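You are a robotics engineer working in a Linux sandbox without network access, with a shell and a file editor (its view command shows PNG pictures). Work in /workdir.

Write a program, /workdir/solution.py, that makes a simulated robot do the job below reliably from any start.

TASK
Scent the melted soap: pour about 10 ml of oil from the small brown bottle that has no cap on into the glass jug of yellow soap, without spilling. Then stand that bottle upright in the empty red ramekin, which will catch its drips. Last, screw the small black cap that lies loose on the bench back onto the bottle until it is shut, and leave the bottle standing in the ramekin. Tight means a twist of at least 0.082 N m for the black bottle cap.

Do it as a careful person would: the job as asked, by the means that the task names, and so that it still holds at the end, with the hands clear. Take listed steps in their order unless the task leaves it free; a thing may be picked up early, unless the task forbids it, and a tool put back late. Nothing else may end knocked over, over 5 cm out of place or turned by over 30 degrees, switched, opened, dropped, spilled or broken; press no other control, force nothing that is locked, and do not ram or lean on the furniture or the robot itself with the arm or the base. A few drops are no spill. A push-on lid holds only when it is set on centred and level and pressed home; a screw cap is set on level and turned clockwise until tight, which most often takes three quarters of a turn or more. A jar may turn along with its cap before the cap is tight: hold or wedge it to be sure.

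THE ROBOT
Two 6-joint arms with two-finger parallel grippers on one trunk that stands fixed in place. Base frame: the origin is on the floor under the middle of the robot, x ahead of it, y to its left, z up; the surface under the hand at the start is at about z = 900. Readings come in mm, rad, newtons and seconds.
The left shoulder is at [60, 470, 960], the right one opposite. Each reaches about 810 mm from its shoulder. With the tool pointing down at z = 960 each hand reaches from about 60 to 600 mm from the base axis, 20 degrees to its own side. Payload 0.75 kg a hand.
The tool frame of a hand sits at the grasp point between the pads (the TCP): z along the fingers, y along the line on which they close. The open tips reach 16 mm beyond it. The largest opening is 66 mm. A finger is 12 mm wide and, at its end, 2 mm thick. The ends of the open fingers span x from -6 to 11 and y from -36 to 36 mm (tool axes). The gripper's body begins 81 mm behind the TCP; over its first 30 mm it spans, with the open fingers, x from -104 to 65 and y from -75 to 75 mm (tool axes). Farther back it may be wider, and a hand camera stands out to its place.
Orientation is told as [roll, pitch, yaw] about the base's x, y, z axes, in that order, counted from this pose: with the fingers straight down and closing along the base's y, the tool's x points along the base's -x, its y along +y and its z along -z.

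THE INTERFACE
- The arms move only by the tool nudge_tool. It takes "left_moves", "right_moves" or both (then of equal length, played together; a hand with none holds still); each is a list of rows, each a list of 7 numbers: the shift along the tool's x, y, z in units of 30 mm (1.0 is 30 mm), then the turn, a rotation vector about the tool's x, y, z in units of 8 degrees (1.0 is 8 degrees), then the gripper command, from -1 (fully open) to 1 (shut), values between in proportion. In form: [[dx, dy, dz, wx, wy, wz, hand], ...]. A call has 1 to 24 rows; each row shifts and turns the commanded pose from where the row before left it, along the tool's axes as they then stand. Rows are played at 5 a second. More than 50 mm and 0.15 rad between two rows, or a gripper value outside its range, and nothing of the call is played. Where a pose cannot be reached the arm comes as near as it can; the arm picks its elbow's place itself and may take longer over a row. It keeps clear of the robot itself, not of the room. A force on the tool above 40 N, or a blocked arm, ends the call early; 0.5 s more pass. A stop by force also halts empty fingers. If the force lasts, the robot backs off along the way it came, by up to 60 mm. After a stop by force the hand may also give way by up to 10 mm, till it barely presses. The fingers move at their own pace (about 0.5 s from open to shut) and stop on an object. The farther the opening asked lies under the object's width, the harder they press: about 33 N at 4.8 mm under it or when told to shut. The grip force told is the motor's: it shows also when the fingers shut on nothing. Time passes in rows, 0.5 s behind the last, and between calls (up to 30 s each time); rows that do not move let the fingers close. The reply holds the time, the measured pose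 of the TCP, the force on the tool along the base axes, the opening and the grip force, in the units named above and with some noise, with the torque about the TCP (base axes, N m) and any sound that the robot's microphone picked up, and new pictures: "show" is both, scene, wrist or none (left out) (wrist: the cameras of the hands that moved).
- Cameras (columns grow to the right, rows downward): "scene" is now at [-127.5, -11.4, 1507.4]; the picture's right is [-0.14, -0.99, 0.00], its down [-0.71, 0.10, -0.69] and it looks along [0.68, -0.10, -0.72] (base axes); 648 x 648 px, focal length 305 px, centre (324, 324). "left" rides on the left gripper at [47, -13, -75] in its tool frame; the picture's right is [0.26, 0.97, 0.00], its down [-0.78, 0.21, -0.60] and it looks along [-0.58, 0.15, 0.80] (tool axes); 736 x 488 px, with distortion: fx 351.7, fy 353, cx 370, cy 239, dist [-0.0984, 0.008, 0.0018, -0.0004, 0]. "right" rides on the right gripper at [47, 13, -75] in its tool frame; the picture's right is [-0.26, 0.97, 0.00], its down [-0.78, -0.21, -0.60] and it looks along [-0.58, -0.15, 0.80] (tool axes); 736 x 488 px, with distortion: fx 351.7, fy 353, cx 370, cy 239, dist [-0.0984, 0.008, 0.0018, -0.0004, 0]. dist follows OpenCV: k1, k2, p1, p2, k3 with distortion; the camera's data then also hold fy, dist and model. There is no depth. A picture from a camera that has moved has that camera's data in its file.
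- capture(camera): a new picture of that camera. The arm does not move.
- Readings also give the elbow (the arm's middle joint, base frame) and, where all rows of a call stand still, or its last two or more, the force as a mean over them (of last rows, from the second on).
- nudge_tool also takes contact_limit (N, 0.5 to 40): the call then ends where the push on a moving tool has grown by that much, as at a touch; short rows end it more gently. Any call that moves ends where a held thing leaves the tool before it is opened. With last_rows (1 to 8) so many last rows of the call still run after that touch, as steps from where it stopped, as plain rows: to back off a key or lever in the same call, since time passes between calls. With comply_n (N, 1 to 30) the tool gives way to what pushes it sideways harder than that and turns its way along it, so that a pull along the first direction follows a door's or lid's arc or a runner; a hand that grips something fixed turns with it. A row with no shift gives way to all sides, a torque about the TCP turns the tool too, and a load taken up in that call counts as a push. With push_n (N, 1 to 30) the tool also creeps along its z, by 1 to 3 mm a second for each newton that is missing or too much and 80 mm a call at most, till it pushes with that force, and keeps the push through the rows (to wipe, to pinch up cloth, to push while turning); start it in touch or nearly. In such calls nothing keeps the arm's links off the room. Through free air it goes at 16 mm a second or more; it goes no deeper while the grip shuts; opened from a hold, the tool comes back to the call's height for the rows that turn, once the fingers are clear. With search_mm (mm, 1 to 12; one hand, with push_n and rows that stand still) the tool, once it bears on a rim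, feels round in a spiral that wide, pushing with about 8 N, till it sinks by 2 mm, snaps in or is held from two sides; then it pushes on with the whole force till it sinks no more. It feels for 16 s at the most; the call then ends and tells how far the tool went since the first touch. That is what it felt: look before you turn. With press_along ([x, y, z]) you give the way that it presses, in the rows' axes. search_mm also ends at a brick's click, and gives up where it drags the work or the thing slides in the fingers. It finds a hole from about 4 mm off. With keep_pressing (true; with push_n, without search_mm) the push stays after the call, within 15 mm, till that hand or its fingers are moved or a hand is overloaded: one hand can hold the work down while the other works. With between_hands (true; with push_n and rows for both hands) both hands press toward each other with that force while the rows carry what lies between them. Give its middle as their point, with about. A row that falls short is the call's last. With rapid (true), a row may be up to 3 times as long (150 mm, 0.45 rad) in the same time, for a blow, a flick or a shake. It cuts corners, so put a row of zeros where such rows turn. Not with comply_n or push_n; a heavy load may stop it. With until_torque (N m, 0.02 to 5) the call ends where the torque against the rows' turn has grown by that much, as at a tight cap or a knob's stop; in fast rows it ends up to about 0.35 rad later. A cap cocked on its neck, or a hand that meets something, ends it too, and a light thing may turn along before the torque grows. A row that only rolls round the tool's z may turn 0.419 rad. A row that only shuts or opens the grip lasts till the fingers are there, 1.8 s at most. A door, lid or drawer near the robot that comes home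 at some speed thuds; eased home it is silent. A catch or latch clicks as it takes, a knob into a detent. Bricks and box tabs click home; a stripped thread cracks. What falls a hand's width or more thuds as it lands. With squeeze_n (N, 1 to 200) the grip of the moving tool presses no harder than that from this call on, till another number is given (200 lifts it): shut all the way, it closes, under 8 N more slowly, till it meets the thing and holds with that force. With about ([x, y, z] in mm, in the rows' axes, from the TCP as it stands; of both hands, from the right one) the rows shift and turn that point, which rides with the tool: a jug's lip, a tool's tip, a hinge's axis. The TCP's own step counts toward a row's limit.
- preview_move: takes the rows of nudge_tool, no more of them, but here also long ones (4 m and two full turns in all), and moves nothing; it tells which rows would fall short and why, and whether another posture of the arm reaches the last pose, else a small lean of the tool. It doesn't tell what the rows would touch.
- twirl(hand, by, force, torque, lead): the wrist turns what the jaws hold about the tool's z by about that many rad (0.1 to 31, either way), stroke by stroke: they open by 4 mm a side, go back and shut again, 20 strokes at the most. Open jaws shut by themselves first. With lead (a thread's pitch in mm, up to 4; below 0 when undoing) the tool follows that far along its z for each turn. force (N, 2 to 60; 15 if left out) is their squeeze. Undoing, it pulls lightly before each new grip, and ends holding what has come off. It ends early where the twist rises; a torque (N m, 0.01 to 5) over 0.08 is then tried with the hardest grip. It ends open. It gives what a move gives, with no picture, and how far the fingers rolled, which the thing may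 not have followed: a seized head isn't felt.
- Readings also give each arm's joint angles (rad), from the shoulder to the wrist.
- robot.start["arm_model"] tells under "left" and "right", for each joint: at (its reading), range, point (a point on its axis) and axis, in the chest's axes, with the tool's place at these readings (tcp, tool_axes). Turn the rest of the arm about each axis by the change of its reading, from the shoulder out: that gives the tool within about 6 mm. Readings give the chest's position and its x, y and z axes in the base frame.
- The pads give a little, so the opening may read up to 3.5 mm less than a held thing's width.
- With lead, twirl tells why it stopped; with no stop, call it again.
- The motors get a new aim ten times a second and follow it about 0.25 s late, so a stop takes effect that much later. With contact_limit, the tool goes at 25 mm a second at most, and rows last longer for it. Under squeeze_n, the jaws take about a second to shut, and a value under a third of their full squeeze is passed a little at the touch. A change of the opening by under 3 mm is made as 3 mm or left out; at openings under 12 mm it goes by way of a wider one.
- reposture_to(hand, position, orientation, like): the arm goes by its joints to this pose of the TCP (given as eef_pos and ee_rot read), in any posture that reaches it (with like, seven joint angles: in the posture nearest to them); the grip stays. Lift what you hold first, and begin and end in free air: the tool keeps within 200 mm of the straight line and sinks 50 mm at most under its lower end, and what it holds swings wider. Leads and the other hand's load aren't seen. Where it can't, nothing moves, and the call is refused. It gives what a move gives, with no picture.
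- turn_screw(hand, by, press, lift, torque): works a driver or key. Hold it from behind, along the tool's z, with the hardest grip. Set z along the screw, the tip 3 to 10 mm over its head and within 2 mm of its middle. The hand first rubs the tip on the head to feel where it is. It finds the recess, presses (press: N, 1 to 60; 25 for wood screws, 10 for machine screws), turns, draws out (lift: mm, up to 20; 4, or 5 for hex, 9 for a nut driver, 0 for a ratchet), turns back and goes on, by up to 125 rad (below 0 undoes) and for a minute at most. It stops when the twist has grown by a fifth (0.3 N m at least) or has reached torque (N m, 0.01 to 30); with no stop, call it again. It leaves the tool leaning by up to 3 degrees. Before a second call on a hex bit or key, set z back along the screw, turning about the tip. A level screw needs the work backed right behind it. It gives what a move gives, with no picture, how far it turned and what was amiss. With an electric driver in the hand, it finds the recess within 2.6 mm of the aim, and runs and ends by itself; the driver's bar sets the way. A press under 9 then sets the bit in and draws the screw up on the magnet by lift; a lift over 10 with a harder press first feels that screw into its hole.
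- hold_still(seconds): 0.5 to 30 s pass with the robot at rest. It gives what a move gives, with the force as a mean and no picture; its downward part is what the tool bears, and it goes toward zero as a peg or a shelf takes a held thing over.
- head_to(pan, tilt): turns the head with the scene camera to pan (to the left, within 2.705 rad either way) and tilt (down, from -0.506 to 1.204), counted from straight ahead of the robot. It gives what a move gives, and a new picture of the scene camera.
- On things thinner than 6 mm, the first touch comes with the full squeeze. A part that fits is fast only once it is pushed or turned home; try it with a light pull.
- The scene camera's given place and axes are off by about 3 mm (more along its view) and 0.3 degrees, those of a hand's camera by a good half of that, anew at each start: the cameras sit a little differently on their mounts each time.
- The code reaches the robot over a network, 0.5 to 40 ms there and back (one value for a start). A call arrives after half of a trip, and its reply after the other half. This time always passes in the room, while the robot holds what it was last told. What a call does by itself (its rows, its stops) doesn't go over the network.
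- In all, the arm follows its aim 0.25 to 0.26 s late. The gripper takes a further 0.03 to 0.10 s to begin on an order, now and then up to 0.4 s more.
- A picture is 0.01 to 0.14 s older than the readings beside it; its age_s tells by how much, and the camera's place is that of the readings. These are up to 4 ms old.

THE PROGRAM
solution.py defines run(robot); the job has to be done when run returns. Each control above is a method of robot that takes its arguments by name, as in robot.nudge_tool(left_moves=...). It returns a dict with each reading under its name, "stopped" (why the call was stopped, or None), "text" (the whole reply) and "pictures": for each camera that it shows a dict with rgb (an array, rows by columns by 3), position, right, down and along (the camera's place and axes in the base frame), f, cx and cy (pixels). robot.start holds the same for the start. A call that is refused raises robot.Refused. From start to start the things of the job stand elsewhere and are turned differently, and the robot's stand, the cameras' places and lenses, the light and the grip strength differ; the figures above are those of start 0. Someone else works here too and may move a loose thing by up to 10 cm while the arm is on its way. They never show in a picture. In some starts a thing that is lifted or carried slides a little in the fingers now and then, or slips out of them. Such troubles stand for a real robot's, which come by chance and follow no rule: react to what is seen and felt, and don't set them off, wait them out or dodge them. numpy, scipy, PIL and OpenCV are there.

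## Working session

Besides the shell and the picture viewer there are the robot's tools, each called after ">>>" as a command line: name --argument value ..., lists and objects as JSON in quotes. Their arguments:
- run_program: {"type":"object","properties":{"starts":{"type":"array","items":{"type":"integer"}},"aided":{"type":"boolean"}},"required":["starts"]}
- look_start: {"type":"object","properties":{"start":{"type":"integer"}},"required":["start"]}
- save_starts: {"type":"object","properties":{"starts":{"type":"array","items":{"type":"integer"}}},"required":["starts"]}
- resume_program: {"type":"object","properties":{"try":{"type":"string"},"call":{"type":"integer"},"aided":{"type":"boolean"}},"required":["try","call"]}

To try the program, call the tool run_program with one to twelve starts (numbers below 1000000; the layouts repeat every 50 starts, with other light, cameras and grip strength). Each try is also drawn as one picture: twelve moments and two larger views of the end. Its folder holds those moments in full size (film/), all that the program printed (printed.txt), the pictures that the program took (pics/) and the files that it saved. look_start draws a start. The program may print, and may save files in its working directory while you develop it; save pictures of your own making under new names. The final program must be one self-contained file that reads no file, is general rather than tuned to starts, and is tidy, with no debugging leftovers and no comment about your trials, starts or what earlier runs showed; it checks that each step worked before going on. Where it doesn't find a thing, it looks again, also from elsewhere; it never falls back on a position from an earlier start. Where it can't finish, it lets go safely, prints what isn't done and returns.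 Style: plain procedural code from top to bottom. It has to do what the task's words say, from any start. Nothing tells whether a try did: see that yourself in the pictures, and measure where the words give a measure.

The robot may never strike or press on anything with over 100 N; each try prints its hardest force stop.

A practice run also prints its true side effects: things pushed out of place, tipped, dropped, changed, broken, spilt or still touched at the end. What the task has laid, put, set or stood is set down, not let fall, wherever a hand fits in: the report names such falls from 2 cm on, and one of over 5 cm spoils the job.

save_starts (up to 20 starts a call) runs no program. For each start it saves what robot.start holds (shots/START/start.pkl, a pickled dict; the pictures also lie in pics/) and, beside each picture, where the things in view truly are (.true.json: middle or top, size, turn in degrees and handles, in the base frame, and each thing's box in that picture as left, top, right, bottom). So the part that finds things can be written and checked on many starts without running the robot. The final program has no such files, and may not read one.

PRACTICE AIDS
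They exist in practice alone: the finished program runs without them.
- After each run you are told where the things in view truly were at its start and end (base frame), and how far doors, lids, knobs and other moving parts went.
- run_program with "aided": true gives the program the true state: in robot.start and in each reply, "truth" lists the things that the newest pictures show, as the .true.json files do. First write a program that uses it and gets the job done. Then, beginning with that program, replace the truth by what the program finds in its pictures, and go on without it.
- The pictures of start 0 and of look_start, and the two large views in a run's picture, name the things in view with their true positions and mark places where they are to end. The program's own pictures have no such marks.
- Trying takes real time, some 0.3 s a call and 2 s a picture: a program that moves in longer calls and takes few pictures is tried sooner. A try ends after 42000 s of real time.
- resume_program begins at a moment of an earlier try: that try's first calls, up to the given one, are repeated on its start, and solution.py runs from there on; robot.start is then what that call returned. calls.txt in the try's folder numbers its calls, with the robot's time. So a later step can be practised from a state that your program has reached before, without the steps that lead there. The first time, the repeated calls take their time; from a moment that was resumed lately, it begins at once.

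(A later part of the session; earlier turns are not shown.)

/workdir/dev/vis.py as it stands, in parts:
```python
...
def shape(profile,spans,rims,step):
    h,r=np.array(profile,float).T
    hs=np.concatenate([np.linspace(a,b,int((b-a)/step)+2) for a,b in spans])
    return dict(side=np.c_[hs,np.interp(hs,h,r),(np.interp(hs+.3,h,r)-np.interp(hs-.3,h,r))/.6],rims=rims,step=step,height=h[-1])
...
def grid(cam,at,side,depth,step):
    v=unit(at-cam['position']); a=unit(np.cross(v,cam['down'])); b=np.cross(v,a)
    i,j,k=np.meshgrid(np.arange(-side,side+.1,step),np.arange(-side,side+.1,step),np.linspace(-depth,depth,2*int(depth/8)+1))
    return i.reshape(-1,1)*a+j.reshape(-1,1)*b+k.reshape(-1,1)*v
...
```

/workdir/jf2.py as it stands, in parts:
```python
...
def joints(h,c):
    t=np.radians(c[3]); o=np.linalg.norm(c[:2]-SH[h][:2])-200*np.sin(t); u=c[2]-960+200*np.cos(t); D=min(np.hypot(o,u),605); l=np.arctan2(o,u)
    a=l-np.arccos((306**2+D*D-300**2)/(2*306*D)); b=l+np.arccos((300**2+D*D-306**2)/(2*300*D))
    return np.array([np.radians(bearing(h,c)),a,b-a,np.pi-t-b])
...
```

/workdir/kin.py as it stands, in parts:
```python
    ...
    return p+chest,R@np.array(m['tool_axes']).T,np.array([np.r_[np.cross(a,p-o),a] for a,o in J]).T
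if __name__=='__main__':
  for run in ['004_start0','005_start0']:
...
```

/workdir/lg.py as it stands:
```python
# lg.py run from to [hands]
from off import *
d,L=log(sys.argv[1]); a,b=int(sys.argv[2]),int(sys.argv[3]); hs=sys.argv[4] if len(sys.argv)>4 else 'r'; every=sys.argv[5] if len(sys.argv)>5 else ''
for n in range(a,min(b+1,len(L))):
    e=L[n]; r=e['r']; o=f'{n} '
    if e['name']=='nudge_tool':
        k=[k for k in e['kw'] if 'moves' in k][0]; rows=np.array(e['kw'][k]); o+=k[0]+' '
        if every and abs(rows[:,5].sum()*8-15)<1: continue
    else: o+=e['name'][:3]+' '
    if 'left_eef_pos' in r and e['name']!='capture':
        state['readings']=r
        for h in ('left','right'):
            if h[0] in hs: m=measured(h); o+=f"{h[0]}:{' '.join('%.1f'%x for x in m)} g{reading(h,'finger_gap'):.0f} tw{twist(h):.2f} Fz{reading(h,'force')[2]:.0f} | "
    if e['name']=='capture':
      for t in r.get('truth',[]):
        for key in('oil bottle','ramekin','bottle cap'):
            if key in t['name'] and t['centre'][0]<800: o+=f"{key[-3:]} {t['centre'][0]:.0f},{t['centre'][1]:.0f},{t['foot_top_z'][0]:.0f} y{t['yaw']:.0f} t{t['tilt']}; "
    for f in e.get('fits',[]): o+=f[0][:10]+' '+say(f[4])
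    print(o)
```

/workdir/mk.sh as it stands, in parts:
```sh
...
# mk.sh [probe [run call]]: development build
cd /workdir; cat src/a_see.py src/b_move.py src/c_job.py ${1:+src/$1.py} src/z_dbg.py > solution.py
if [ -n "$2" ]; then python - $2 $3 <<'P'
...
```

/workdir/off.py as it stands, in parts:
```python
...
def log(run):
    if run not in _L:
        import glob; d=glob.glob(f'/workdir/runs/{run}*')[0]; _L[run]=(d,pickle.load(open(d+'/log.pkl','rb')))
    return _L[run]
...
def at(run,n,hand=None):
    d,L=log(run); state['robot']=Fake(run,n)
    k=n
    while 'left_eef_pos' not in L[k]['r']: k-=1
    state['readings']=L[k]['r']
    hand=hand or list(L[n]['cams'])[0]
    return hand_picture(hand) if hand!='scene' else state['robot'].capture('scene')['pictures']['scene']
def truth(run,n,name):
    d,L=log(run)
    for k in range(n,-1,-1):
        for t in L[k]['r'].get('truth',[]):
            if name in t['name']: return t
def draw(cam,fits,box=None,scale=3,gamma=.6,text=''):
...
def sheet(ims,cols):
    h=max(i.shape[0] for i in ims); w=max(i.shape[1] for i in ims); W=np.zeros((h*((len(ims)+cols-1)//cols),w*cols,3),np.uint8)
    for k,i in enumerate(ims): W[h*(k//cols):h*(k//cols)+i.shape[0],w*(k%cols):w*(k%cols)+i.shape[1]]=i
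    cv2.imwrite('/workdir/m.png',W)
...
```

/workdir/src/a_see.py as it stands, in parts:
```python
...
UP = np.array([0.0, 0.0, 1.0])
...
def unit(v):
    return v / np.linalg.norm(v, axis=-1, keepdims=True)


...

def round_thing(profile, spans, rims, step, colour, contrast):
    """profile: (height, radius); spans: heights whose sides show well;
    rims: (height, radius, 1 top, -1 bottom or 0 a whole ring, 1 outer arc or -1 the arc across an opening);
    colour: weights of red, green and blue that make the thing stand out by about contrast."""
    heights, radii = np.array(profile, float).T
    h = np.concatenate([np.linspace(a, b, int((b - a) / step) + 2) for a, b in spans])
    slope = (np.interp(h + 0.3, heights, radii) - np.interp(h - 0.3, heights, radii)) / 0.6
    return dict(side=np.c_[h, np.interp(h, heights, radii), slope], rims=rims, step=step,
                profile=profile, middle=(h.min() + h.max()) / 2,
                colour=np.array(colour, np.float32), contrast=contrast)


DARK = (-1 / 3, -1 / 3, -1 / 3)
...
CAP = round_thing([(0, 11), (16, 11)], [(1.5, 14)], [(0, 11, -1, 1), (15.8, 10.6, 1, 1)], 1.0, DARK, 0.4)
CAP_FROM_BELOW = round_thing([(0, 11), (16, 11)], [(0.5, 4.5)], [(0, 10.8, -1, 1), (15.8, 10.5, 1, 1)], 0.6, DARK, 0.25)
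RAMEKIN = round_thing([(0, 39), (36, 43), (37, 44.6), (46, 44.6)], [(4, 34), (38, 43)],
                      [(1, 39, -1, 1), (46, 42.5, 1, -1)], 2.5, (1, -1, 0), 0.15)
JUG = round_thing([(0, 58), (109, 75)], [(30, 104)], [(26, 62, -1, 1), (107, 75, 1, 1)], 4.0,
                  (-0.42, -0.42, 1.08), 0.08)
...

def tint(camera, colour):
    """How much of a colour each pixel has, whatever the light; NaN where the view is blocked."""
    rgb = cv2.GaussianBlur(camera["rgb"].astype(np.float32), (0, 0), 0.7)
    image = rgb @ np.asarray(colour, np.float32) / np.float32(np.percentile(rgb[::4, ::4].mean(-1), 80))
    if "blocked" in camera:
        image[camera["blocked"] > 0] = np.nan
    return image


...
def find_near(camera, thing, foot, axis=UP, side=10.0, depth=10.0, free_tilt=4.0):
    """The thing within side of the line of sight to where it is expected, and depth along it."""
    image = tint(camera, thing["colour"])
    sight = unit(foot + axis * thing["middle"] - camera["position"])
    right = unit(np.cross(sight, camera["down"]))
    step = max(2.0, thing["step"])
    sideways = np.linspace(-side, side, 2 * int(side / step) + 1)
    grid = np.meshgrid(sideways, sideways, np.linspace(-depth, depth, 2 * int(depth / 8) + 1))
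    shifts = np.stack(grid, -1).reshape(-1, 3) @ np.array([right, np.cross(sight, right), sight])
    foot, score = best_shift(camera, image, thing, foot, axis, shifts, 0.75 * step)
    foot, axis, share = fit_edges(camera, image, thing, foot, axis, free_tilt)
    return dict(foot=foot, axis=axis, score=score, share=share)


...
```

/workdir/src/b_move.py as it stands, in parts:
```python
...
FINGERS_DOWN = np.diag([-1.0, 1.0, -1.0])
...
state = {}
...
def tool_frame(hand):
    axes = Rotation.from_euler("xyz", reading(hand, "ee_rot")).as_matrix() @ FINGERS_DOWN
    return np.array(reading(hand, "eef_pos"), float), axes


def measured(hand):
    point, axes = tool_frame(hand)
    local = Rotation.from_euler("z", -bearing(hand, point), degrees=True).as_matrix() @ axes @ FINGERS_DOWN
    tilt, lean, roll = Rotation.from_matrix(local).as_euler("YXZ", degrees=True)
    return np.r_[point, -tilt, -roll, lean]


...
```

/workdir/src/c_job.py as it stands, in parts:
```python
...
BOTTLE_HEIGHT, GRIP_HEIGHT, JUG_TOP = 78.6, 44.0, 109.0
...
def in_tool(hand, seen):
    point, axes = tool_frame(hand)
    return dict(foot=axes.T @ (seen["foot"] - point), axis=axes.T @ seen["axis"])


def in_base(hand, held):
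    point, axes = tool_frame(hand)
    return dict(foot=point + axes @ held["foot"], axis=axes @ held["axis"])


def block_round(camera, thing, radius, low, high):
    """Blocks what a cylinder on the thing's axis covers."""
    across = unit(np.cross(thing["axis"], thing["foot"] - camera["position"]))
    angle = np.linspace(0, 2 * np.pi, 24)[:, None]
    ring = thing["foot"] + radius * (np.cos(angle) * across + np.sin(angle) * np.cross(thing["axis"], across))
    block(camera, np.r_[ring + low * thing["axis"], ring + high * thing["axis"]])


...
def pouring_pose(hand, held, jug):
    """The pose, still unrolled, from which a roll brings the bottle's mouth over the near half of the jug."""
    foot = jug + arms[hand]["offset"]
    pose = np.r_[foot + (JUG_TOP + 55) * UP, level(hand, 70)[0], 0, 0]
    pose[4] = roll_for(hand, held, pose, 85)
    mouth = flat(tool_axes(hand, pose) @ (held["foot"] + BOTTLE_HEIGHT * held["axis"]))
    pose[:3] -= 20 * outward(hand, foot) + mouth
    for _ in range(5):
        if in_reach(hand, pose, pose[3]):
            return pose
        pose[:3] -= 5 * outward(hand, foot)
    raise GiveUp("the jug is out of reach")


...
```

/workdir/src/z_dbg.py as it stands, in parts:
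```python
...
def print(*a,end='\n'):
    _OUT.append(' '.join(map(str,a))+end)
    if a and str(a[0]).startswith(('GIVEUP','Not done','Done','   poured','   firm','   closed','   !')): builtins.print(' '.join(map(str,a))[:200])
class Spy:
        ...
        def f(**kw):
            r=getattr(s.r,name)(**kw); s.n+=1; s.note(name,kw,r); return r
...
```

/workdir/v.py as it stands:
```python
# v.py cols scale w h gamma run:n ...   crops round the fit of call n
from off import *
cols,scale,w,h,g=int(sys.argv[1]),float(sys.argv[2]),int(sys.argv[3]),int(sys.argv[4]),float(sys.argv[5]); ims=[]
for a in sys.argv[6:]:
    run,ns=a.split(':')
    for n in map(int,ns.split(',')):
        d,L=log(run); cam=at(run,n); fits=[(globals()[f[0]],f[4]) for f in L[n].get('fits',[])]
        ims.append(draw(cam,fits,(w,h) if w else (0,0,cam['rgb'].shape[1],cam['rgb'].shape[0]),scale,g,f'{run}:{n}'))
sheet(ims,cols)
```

View /workdir/m.png

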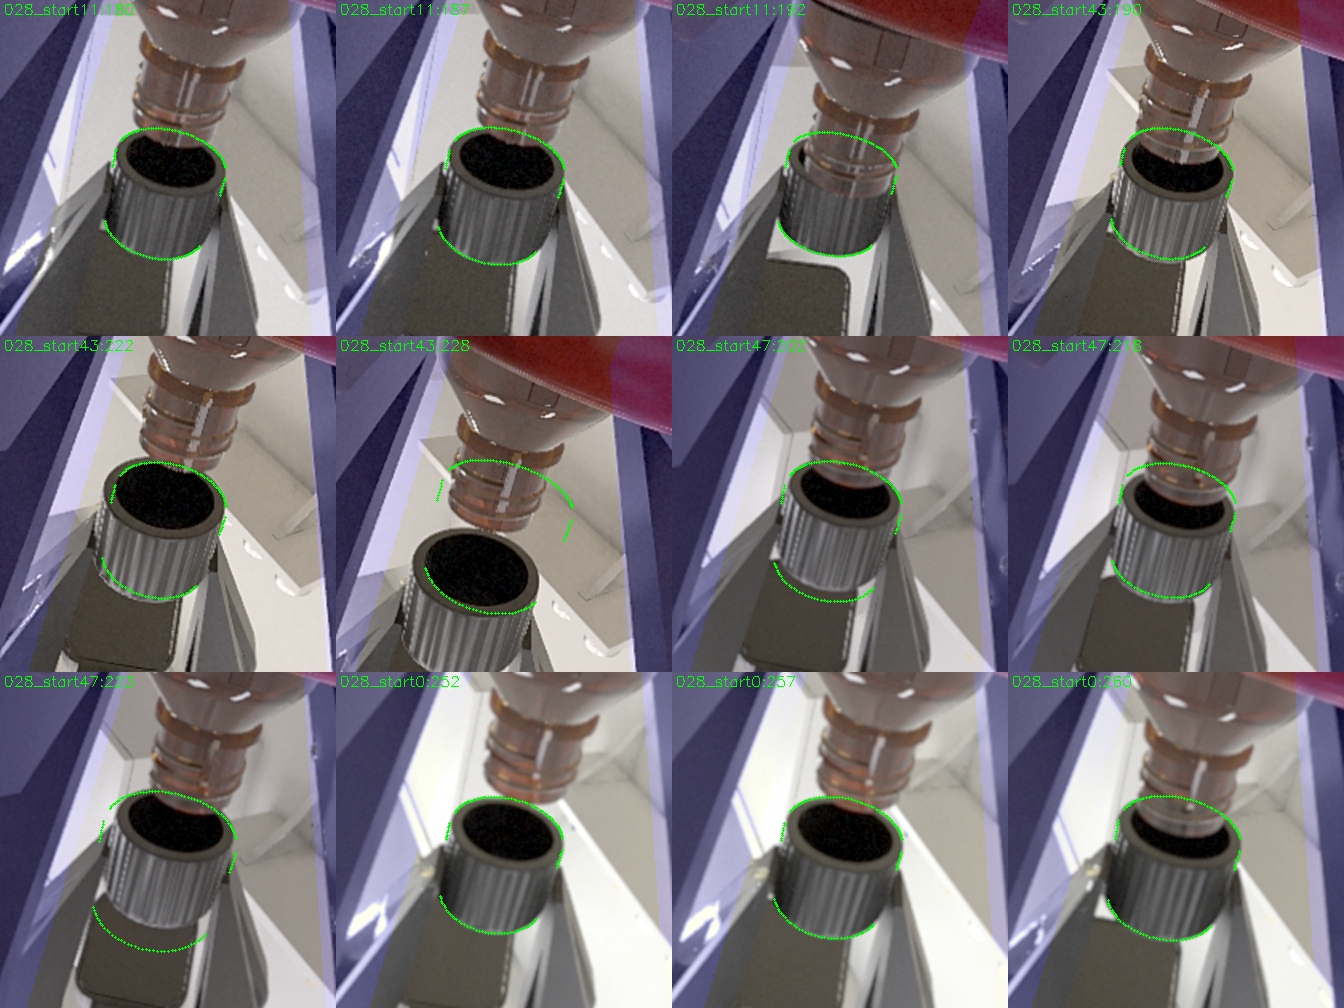

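```bash
cd /workdir && python lg.py 028_start11 177 212 r | cut -c1-170; echo; python lg.py 028_start0 258 300 r 1| cut -c1-170
```

```text
177 r r:416.0 -141.9 1032.0 0.9 99.6 1.3 g21 tw-0.07 Fz-1 | 
178 cap tle 417,-145,908 y-141 t1; kin 430,-143,900 y161 t0; cap 418,-145,1011 y-143 t2; BOTTLE_FRO sc=0.74 sh=0.55 foot=[ 416.4 -138.   905.2] ax=[ 0.5 -1.6]
179 r r:415.8 -140.8 1016.3 0.7 99.6 1.3 g21 tw-0.01 Fz5 | 
180 cap tle 417,-145,908 y-141 t1; kin 430,-143,900 y161 t0; cap 417,-144,995 y-143 t2; CAP_FROM_B sc=0.64 sh=0.58 foot=[ 417.7 -144.7  986.8] ax=[-3.7 -0.6]
181 r r:411.8 -138.9 1015.2 0.4 99.4 1.4 g21 tw0.03 Fz2 | 
182 r r:412.4 -137.5 1015.3 0.9 99.4 1.3 g21 tw0.02 Fz4 | 
183 r r:412.1 -137.8 1015.5 0.7 99.4 1.3 g21 tw-0.03 Fz2 | 
184 r r:412.1 -137.8 1015.5 0.7 99.4 1.3 g21 tw-0.02 Fz2 | 
185 cap tle 417,-145,908 y-141 t1; kin 430,-143,900 y161 t0; cap 414,-141,994 y-142 t2; CAP_FROM_B sc=0.64 sh=0.59 foot=[ 414.  -141.6  985.8] ax=[-3.7 -0.6]
186 r r:411.8 -138.3 1014.0 0.5 99.4 1.3 g21 tw-0.04 Fz3 | 
187 cap tle 417,-145,908 y-141 t1; kin 430,-143,900 y161 t0; cap 414,-141,993 y-142 t2; CAP_FROM_B sc=0.61 sh=0.57 foot=[ 413.9 -142.   984.6] ax=[-3.6 -0.6]
188 r r:418.9 -148.0 1013.6 0.0 99.4 1.3 g21 tw-0.04 Fz1 | 
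189 r r:418.9 -148.0 1013.6 0.0 99.4 1.3 g21 tw-0.00 Fz5 | 
190 r r:418.4 -149.3 1010.0 -0.9 69.8 1.5 g21 tw-0.02 Fz-5 | 
191 r r:418.8 -149.0 1010.1 -0.8 99.1 1.4 g21 tw0.09 Fz-3 | 
192 cap tle 417,-145,908 y-141 t1; kin 430,-143,900 y161 t0; cap 420,-152,989 y-143 t3; CAP_FROM_B sc=0.65 sh=0.88 foot=[ 419.2 -150.8  978.9] ax=[-3.5 -0.6]
193 r r:416.5 -144.1 1010.2 -0.3 99.2 1.5 g21 tw0.06 Fz-2 | 
194 r r:416.0 -143.3 1010.0 -0.3 99.3 1.5 g21 tw0.05 Fz-2 | 
195 r r:416.5 -142.8 1010.0 -0.3 99.3 1.5 g21 tw0.02 Fz-7 | 
196 r r:416.6 -142.9 1009.4 -0.3 99.3 1.5 g21 tw-0.04 Fz7 | 
197 r r:416.4 -143.3 1008.0 -0.4 99.3 1.5 g21 tw0.02 Fz-1 | 
198 cap tle 417,-145,908 y-141 t1; kin 430,-143,900 y161 t0; cap 418,-146,987 y-143 t2; 
199 r r:416.1 -143.0 1007.9 -0.7 114.3 1.6 g21 tw0.05 Fz5 | 
200 r r:416.4 -143.0 1007.9 -0.6 129.3 1.5 g21 tw0.04 Fz5 | 
201 r r:416.5 -142.8 1007.8 -0.6 144.1 1.5 g21 tw0.09 Fz9 | 
202 r r:416.5 -142.8 1008.0 -0.6 144.4 1.5 g21 tw-0.02 Fz8 | 
203 r r:416.4 -142.7 1008.0 -0.5 144.4 1.6 g32 tw-0.05 Fz5 | 
204 r r:415.8 -143.6 1007.4 -0.8 54.6 1.5 g32 tw0.01 Fz-6 | 
205 r r:416.0 -143.9 1007.3 -0.7 54.4 1.4 g32 tw-0.04 Fz-3 | 
206 r r:417.5 -142.9 1007.4 -0.3 54.4 1.4 g32 tw0.02 Fz2 | 
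207 r r:415.7 -143.2 1007.5 -0.7 54.5 1.3 g32 tw0.04 Fz-5 | 
208 r r:415.9 -143.5 1007.5 -0.8 54.4 1.3 g32 tw-0.01 Fz-2 | 
209 r r:416.8 -142.9 1007.5 -0.5 54.4 1.4 g32 tw-0.06 Fz-6 | 
210 r r:416.8 -142.7 1007.6 -0.4 54.4 1.5 g21 tw-0.01 Fz-1 | 
211 r r:416.8 -142.7 1007.6 -0.4 54.4 1.5 g21 tw-0.00 Fz-1 | 
212 r r:416.9 -142.8 1007.5 -0.5 69.2 1.5 g21 tw0.06 Fz0 | 

258 r r:333.2 -70.4 1013.8 -2.2 113.2 5.9 g21 tw-0.02 Fz4 | 
259 r r:333.7 -69.7 1012.8 -2.1 113.3 5.9 g21 tw-0.01 Fz4 | 
260 cap tle 341,-71,909 y118 t1; kin 356,-66,900 y-32 t0; cap 339,-65,987 y-178 t3; CAP_FROM_B sc=0.67 sh=0.72 foot=[332.7 -63.6 988.8] ax=[-0.1  3.2]
261 r r:333.2 -71.4 1012.6 -2.8 113.2 5.9 g21 tw-0.01 Fz3 | 
262 r r:333.9 -72.7 1012.9 -3.1 113.3 6.2 g21 tw0.05 Fz0 | 
263 r r:335.2 -74.1 1012.9 -3.3 113.2 6.2 g21 tw-0.01 Fz2 | 
264 r r:337.7 -76.6 1009.3 -3.9 113.1 6.2 g21 tw-0.04 Fz3 | 
265 r r:337.5 -76.4 1004.9 -4.4 113.1 6.2 g21 tw-0.03 Fz6 | 
266 r r:337.4 -76.4 1004.9 -4.4 113.1 6.2 g21 tw-0.02 Fz5 | 
267 cap tle 341,-71,908 y118 t3; kin 356,-66,900 y-32 t0; cap 342,-72,979 y-179 t4; 
271 r r:338.9 -77.2 1005.0 -4.5 158.0 6.0 g21 tw0.03 Fz-8 | 
272 r r:339.1 -77.4 1004.9 -4.5 158.0 5.7 g31 tw0.04 Fz-5 | 
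273 r r:338.6 -77.5 1006.6 -4.6 68.2 5.8 g31 tw-0.03 Fz-7 | 
274 r r:337.7 -77.2 1006.7 -4.6 68.3 5.8 g31 tw0.01 Fz-5 | 
275 r r:337.7 -76.0 1007.0 -4.3 68.2 5.7 g31 tw-0.03 Fz2 | 
276 r r:337.6 -76.2 1007.0 -4.4 68.2 5.7 g31 tw0.02 Fz-5 | 
277 r r:337.5 -75.9 1001.1 -5.2 68.2 5.7 g31 tw0.02 Fz-3 | 
278 r r:337.4 -76.4 1000.8 -5.6 68.3 5.7 g21 tw-0.01 Fz9 | 
279 r r:337.6 -76.1 1000.5 -5.5 68.3 5.7 g21 tw-0.05 Fz13 | 
286 r r:338.6 -75.4 999.8 -5.5 158.1 5.8 g21 tw-0.02 Fz-11 | 
287 r r:338.8 -75.3 1000.5 -5.4 158.3 5.8 g31 tw-0.04 Fz-8 | 
288 r r:339.0 -75.1 998.3 -5.4 68.5 5.7 g31 tw0.01 Fz-3 | 
289 r r:337.4 -77.3 998.7 -6.0 68.3 5.8 g31 tw0.03 Fz-5 | 
290 r r:338.7 -75.9 999.7 -5.6 68.2 5.7 g31 tw-0.01 Fz3 | 
291 r r:337.5 -75.5 999.6 -5.6 68.3 5.8 g31 tw-0.01 Fz4 | 
292 r r:337.2 -75.9 999.4 -5.8 68.3 5.8 g31 tw-0.00 Fz3 | 
293 r r:336.6 -77.8 997.8 -6.6 68.2 5.8 g31 tw-0.02 Fz-1 | 
294 r r:336.5 -77.5 997.9 -6.5 68.3 5.9 g22 tw-0.06 Fz-0 | 
295 r r:336.3 -77.6 997.2 -6.6 68.2 5.9 g22 tw-0.04 Fz-0 | 
300 r r:337.5 -76.5 996.3 -6.9 133.6 5.9 g22 tw0.07 Fz7 | 
```

```bash
cd /workdir && cat > lag.py <<'E'
from off import *
import matplotlib; matplotlib.use('Agg'); import matplotlib.pyplot as plt
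def lags(run,h):
    d,L=log(run); state['readings']=L[0]['r']; p,A=tool_frame(h); prev=joints(h,measured(h)); out=[]
    for n,e in enumerate(L):
        if e['name']!='nudge_tool' or h+'_moves' not in e['kw']: continue
        for r in e['kw'][h+'_moves']:
            p=p+A@np.array(r[:3])*30; A=A@Rotation.from_rotvec(np.array(r[3:6])*8,degrees=True).as_matrix()
        state['readings']=e['r']; m=measured(h)
        if e['r']['stopped'] or 'out of reach' in e['r']['text']: p,A=tool_frame(h); prev=joints(h,m); continue
        state['readings']={h+'_eef_pos':p,h+'_ee_rot':Rotation.from_matrix(A@FINGERS_DOWN).as_euler('xyz')}; s=measured(h)
        q=joints(h,m); out.append(np.r_[n,1000*(joints(h,s)-q),1000*(q-prev),m]); prev=q
    return np.array(out)
if __name__=='__main__':
    runs=sys.argv[2:]; h=sys.argv[1]; fig,ax=plt.subplots(4,len(runs),figsize=(7*len(runs),10),squeeze=False)
    for c,run in enumerate(runs):
        run,a,b=run.split(':'); X=lags(run,h); X=X[(X[:,0]>=int(a))&(X[:,0]<=int(b))]
        for j in range(4):
            mv=X[:,5+j]; ax[j,c].plot(X[:,0],X[:,1+j],'-',c='0.8'); ax[j,c].scatter(X[:,0],X[:,1+j],c=np.where(mv>1.2,'r',np.where(mv<-1.2,'b','k')),s=np.clip(abs(mv)*2,4,40),zorder=3); ax[j,c].grid()
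    plt.tight_layout(); plt.savefig('m.png',dpi=90)
E
python lag.py right 028_start11:108:240 028_start0:130:320
```

```text
Traceback (most recent call last):
  File "/workdir/lag.py", line 2, in <module>
    import matplotlib; matplotlib.use('Agg'); import matplotlib.pyplot as plt
    ^^^^^^^^^^^^^^^^^
ModuleNotFoundError: No module named 'matplotlib'
```

View /workdir/m.png

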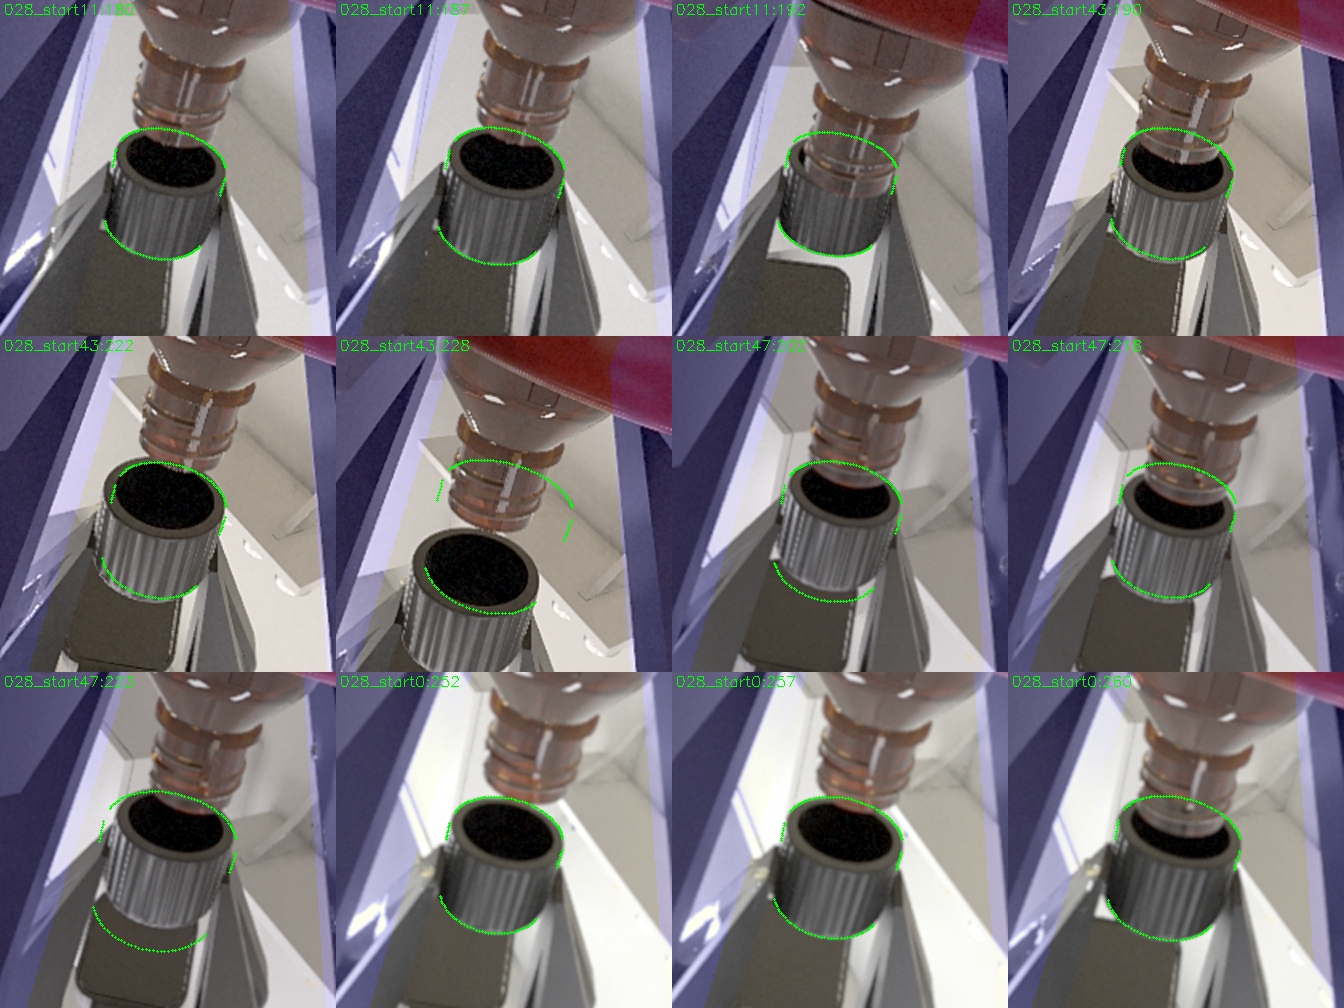

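```bash
cd /workdir && python - <<'E'
s=open('lag.py').read().replace("import matplotlib; matplotlib.use('Agg'); import matplotlib.pyplot as plt\n","")
s=s[:s.index("if __name__")]+'''
def panel(x,y,mv,lo,hi,W=640,H=230,line=True):
    im=np.full((H,W,3),255,np.uint8); X=lambda v:int(30+(v-x.min())/(np.ptp(x)+1e-9)*(W-40)); Y=lambda v:int(H-12-(v-lo)/(hi-lo)*(H-20))
    for g in range(lo,hi+1,10 if hi-lo>30 else 5): cv2.line(im,(30,Y(g)),(W,Y(g)),(225,)*3); cv2.putText(im,str(g),(0,Y(g)+4),0,.38,(0,0,0))
    st=10 if np.ptp(x)<200 else 50
    for g in range(int(x.min())//st*st+st,int(x.max()),st): cv2.line(im,(X(g),0),(X(g),H),(225,)*3); cv2.putText(im,str(g),(X(g)-10,H-1),0,.38,(0,0,0))
    for k in range(1,len(x)*line): cv2.line(im,(X(x[k-1]),Y(y[k-1])),(X(x[k]),Y(y[k])),(190,)*3)
    for a,b,m in zip(x,y,mv): cv2.circle(im,(X(a),Y(b)),2 if abs(m)<6 else 4,(0,0,255) if m>1.2 else (255,0,0) if m<-1.2 else (0,0,0),-1)
    return im
if __name__=='__main__':
    runs=sys.argv[2:]; h=sys.argv[1]; cols=[]
    for run in runs:
        run,a,b=run.split(':'); X=lags(run,h); X=X[(X[:,0]>=int(a))&(X[:,0]<=int(b))]
        cols.append(np.vstack([panel(X[:,0],X[:,1+j],X[:,5+j],*r) for j,r in enumerate(((-10,10),(-60,30),(-15,15),(-15,15)))]))
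    cv2.imwrite('m.png',np.hstack(cols))
'''
open('lag.py','w').write(s)
E
python lag.py right 028_start11:108:240 028_start0:130:320
```

```text
(no output)
```

View /workdir/m.png

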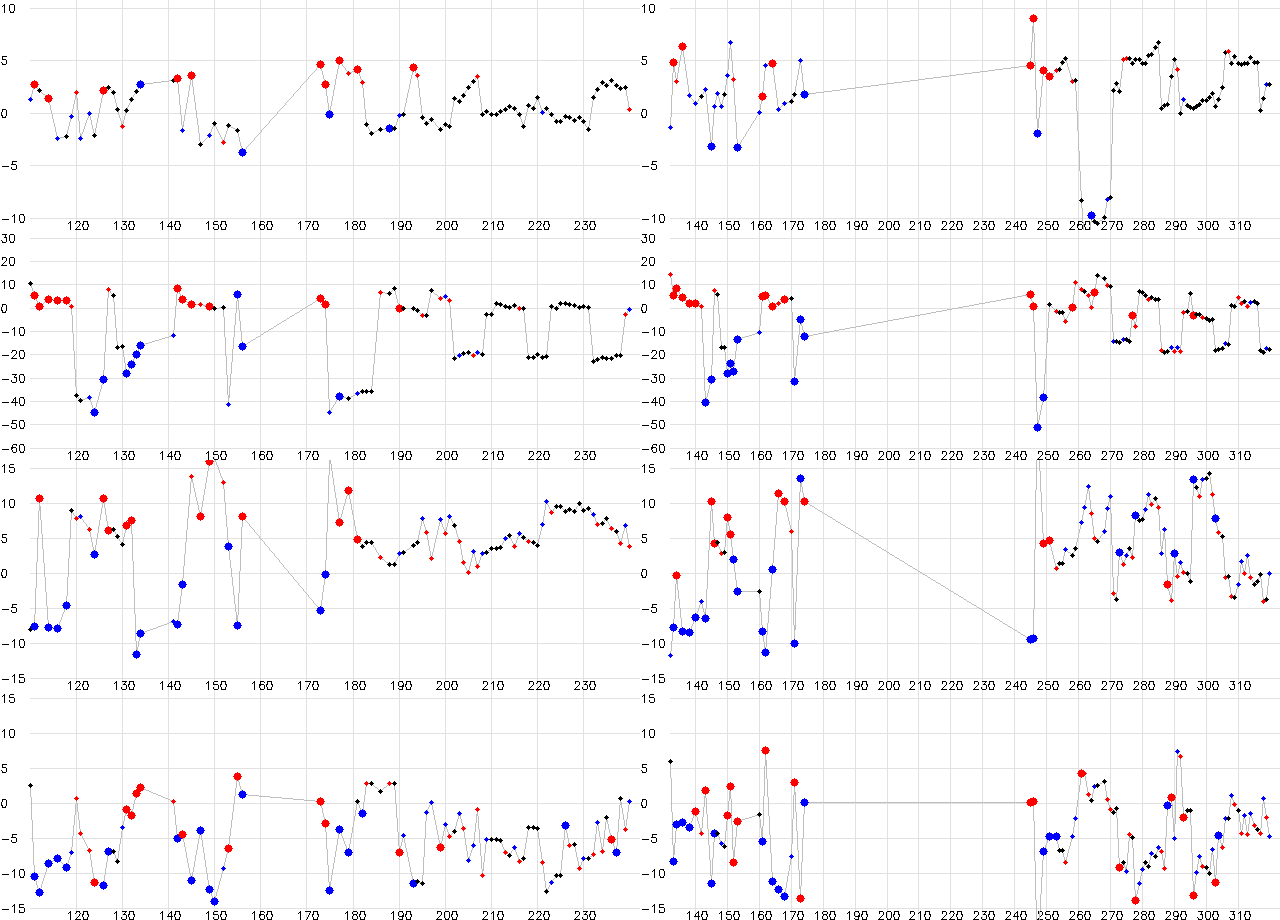

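```bash
cd /workdir && python v.py 2 .9 0 0 .8 028_start0:115 028_start11:93 028_start43:100 028_start47:93; python - <<'E'
from off import *
d,L=log('028_start11'); r=L[187]['r']
print([t for t in r['truth'] if 'cap' in t['name'] or 'oil' in t['name']]); print({k:v for k,v in r.items() if k.startswith('right')})
for n in (186,187,188,189): print(L[n]['r'].get('right_joint angles'),L[n]['r'].get('right_ee_rot'),L[n]['r'].get('right_eef_pos'))
E
```

```text
[{'name': 'lemongrass oil bottle', 'centre': [417.0, -145.0, 948.0], 'size': [33.0, 33.0, 79.0], 'yaw': -141.0, 'tilt': 1, 'foot_top_z': [908.0, 988.0]}, {'name': 'black bottle cap', 'centre': [414.0, -141.0, 1002.0], 'size': [22.0, 22.0, 16.0], 'yaw': -142.0, 'tilt': 2, 'foot_top_z': [993.0, 1010.0]}]
{}
[0.745, 0.442, 0.0, 1.101, 0.024, 1.59, 1.724] [0.004, 0.024, -0.979] [411.8, -138.3, 1014.0]
None None None
[0.721, 0.443, 0.0, 1.103, 0.024, 1.597, 1.724] [-0.003, 0.023, -1.004] [418.9, -148.0, 1013.6]
[0.721, 0.443, 0.0, 1.103, 0.024, 1.597, 1.724] [-0.003, 0.023, -1.004] [418.9, -148.0, 1013.6]
```

View /workdir/m.png

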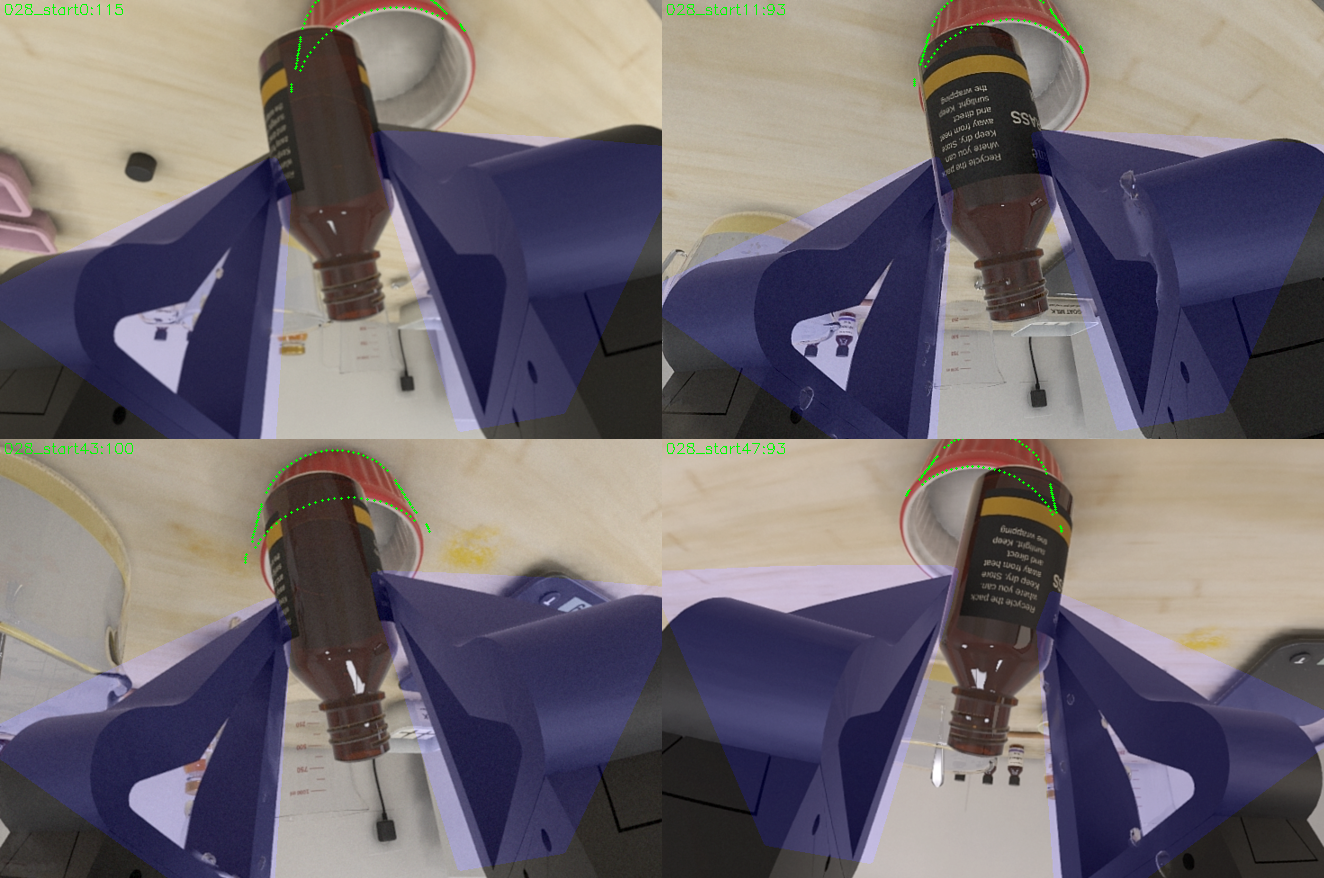

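```bash
cd /workdir && python v.py 4 2.2 75 100 .7 028_start0:243 028_start11:171 028_start43:181 028_start47:193; cp m.png m1.png; python - <<'E'
from off import *
ims=[]
for run,n in (('028_start0',252),('028_start11',187),('028_start43',228),('028_start47',223)):
    cam=at(run,n); g=cv2.GaussianBlur(cam['rgb'].mean(-1).astype(np.float32),(0,0),7); g[cam['blocked']>0]=255; g[:200]=255
    y,x=np.unravel_index(g[:,250:500].argmin(),g[:,250:500].shape); x+=250
    print(run,cam['rgb'][y-40:y+36:2,x].mean(-1).astype(int), np.percentile(cam['rgb'].mean(-1),80))
    ims.append(draw(cam,[],(x-47,y-47,x+47,y+47),3.5,.5))
a=cv2.imread('m1.png'); b=np.hstack(ims); b=cv2.resize(b,(a.shape[1],b.shape[0])); cv2.imwrite('m.png',np.vstack([a,b]))
E
```

```text
028_start0 [57 69 70 62 49 67 70 64 53 56 40  7  2  0  0  0  0  0  0  0  0  0  0  0  0  0  0  0 15 36 36 36 50 37 40 44 50 56] 174.66666666666666
028_start11 [39 45 71 56 45 24 31 47 43 43 41 39 22  0  1  0  0  0  0  0  0  0  2  0  0  0  1  5 33 33 22 33 30 34 42 42 36 34] 165.0
028_start43 [50 35 34 55 53 54 33 88 30 23  0  0  0  1  0  0  0  0  0  1  0  0  1  1  0  1  2  3  0  1  1  1 28 25 21 34 50 53] 134.66666666666666
028_start47 [37 33 26 36 43 50 43 35 39 51 38 41 45 14  0  0  0  0  0  0  0  0  0  0  0  0  0 21 26 20 30 40 43 43 44 43 41 43] 142.66666666666666
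```

View /workdir/m.png

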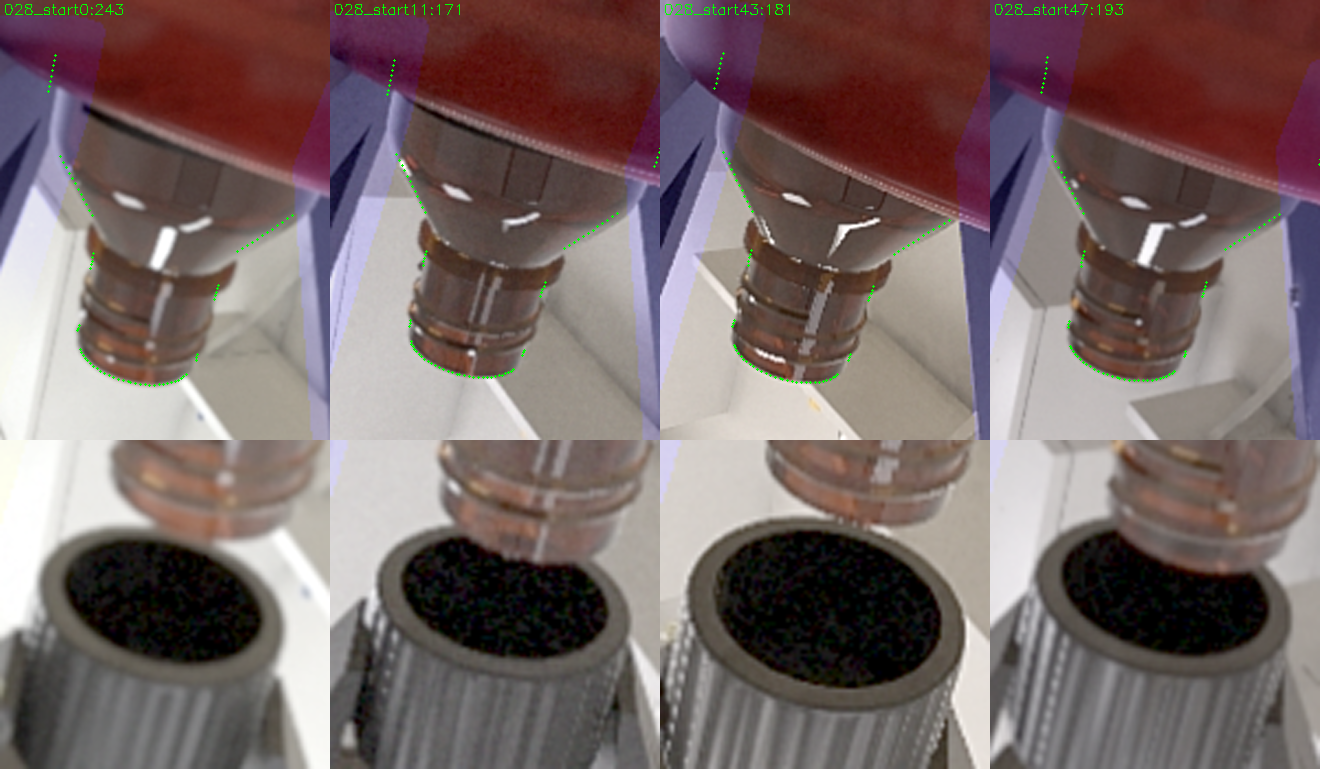

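```bash
cd /workdir && python - <<'E'
s=open('src/a_see.py').read()
s=s.replace("def round_thing(profile, spans, rims, step, colour, contrast):","def round_thing(profile, spans, rims, step, colour, contrast, floor=-9.0):")
s=s.replace('''make the thing stand out by about contrast."""''','''make the thing stand out by about contrast;
    floor: whatever has less of that colour counts as the same background."""''')
s=s.replace("contrast=contrast)","contrast=contrast, floor=floor)")
a=s.index("CAP_FROM_BELOW ="); b=s.index("RAMEKIN =")
s=s[:a]+"CAP_OPENING = round_thing([(0, 8.8), (1, 8.8)], [(0, 0.1)], [(0, 8.8, 0, 1)], 0.6, DARK, 0.12, -0.24)\n"+s[b:]
s=s.replace('''RAMEKIN = round_thing([(0, 39), (36, 43), (37, 44.6), (46, 44.6)], [(4, 34), (38, 43)],
                      [(1, 39, -1, 1), (46, 42.5, 1, -1)], 2.5, (1, -1, 0), 0.15)''','''RAMEKIN = round_thing([(0, 39), (36, 43), (37, 44.6), (46, 44.6)], [(4, 34), (38, 43)],
                      [(1, 39, -1, 1), (46, 42.5, 1, -1)], 2.5, (1, -1, 0), 0.15)
RAMEKIN_FROM_ABOVE = dict(RAMEKIN, rims=RAMEKIN["rims"] + [(45.5, 44.4, 1, 1)], step=2.0)''')
s=s.replace('''def tint(camera, colour):
    """How much of a colour each''','''def tint(camera, thing):
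    """How much of the thing's colour each''')
s=s.replace('''    image = rgb @ np.asarray(colour, np.float32) / np.float32(np.percentile(rgb[::4, ::4].mean(-1), 80))
''','''    light = np.float32(np.percentile(rgb[::4, ::4].mean(-1), 80))
    image = np.maximum(rgb @ thing["colour"] / light, thing["floor"])
''')
s=s.replace('tint(camera, thing["colour"])','tint(camera, thing)')
open('src/a_see.py','w').write(s)
E
echo 'CAP_FROM_BELOW=CAP' >> off.py
cat > t4.py <<'E'
from off import *
ims=[]
for run,nb in (('019',82),('028_start0',243),('028_start11',171),('028_start43',181),('028_start47',193)):
    d,L=log(run); at(run,nb); f=L[nb]['fits'][-1][4]; held=in_tool('left',f); print(run,held['foot'],np.degrees(held['axis'][1:]),np.degrees(f['axis'][:2]))
    for n,e in enumerate(L):
        for name,foot,a,k,g in e.get('fits',[]):
            if name!='CAP_FROM_BELOW': continue
            cam=at(run,n); b=in_base('left',held); block_round(cam,b,8.3,60,BOTTLE_HEIGHT); mouth=b['foot']+BOTTLE_HEIGHT*b['axis']
            h=find_near(cam,CAP_OPENING,mouth+4*UP,b['axis'],14,16,3)
            tb,tc=truth(run,n,'oil bottle'),truth(run,n,'bottle cap'); t=np.array(tc['centre'])-tb['centre']-[0,0,47.3]
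            line=unit(h['foot']-cam['position'])
            print(n,f"{h['score']:.2f} {h['share']:.2f}",'est',h['foot']-mouth,'true',t,'t',tb['tilt'],'err',h['foot']-mouth-t,'along %.1f'%((h['foot']-mouth-t)@line),np.degrees(h['axis']-b['axis'])[:2])
            ims.append(draw(cam,[(CAP_OPENING,h)],(55,45),2,.5,f'{run}:{n}'))
sheet(ims,6)
E
python t4.py
```

```text
019 [49.2 -0.8 17.1] [ -2.  -13.8] [-1.6  1.6]
92 1.00 1.00 est [-0.3 -0.8  7.8] true [-3.   1.   6.7] t 1 err [ 2.7 -1.8  1.1] along 3.1 [0.3 0.8]
97 1.00 1.00 est [-0.6  0.2  7.7] true [-3.   1.   6.7] t 1 err [ 2.4 -0.8  1. ] along 2.3 [0.4 0.9]
101 0.51 0.40 est [-14.8  -0.9  10.7] true [-3.   2.  -0.3] t 1 err [-11.8  -2.9  11. ] along 4.7 [ 0.  -0.1]
108 0.50 0.54 est [-11.2  14.   -0.9] true [-2.  -1.  -0.3] t 1 err [-9.2 15.  -0.6] along -14.2 [ 0.4 -0.6]
028_start0 [51.6 -3.6 12.8] [  0.6 -13.7] [-0.   3.2]
252 1.00 1.00 est [ 1.1 -2.3 13.5] true [-2.   1.  11.7] t 1 err [ 3.1 -3.3  1.8] along 4.6 [-1.4  0. ]
257 1.00 1.00 est [-0.1  0.3  9.7] true [-3.   4.   7.7] t 1 err [ 2.9 -3.7  2. ] along 4.9 [-1.3 -0.1]
260 0.91 0.82 est [ 2.8 -1.1  5.4] true [-2.   6.   0.7] t 1 err [ 4.8 -7.1  4.7] along 9.7 [-0.   0.3]
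348 0.62 0.79 est [-2.4  5.2  1.4] true [ -1.    6.  -13.3] t 11 err [-1.4 -0.8 14.7] along 9.4 [0.4 0.3]
028_start11 [48.4 -1.8 18.4] [ -0.3 -15.7] [-3.7 -0.7]
180 1.00 1.00 est [ 2.1 -1.2  8.9] true [0.  1.  8.7] t 1 err [ 2.1 -2.2  0.2] along 2.6 [1.1 0. ]
185 1.00 1.00 est [-1.5  1.9  8. ] true [-3.   4.   7.7] t 1 err [ 1.5 -2.1  0.3] along 2.3 [ 1.1 -0.2]
187 1.00 1.00 est [-1.7  1.6  6.7] true [-3.   4.   6.7] t 1 err [ 1.3 -2.4  0. ] along 2.3 [1.1 0. ]
192 0.58 0.59 est [-5.6  5.4  4.8] true [ 3.  -7.   2.7] t 1 err [-8.6 12.4  2.1] along -11.1 [ 0.5 -0.1]
028_start43 [49.1 -0.8 14. ] [ -1.8 -14.9] [-2.7 -0.2]
190 1.00 1.00 est [ 3.6 -3.3  8.2] true [-1.   0.   6.7] t 3 err [ 4.6 -3.3  1.5] along 5.3 [1.3 0.2]
198 0.87 0.72 est [ 2.5 -1.1  4.7] true [0.  0.  5.7] t 3 err [ 2.5 -1.1 -1. ] along 1.4 [0.5 0. ]
206 1.00 1.00 est [ 4.  -3.1 11.4] true [-1.   0.  10.7] t 3 err [ 5.  -3.1  0.7] along 4.8 [1.7 0. ]
214 1.00 1.00 est [ 4.2 -2.   7.9] true [0.  1.  7.7] t 3 err [ 4.2 -3.   0.2] along 4.1 [ 1.4 -0.3]
219 1.00 1.00 est [-1.1  2.6  8. ] true [-5.   6.   6.7] t 3 err [ 3.9 -3.4  1.3] along 4.8 [ 2.  -0.3]
222 1.00 1.00 est [-3.1  3.3  7.1] true [-7.   6.   6.7] t 3 err [ 3.9 -2.7  0.4] along 3.8 [ 2.  -0.4]
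228 1.00 1.00 est [-4.6  7.6  6.1] true [-9.  10.   5.7] t 3 err [ 4.4 -2.4  0.4] along 3.8 [ 2.4 -1.1]
028_start47 [48.8 -2.  14.1] [  0.5 -15. ] [0.8 0.5]
202 1.00 1.00 est [ 3.3 -3.4  8.8] true [1.  0.  6.7] t 0 err [ 2.3 -3.4  2.1] along 4.6 [-0.4 -0.2]
210 0.86 0.85 est [ 1.5 -4.3  6.6] true [-1.  -1.   4.7] t 0 err [ 2.5 -3.3  1.9] along 4.5 [0.1 0.1]
218 1.00 1.00 est [ 2.8 -3.8  7.5] true [0.  0.  5.7] t 0 err [ 2.8 -3.8  1.8] along 4.9 [0.  0.1]
223 1.00 1.00 est [-1.1 -0.2  7. ] true [-4.   4.   4.7] t 0 err [ 2.9 -4.2  2.3] along 5.5 [-0.2 -0.2]
231 1.00 1.00 est [ 2.4 -3.7  8.4] true [-1.   0.   5.7] t 0 err [ 3.4 -3.7  2.7] along 5.6 [0.  0.1]
```

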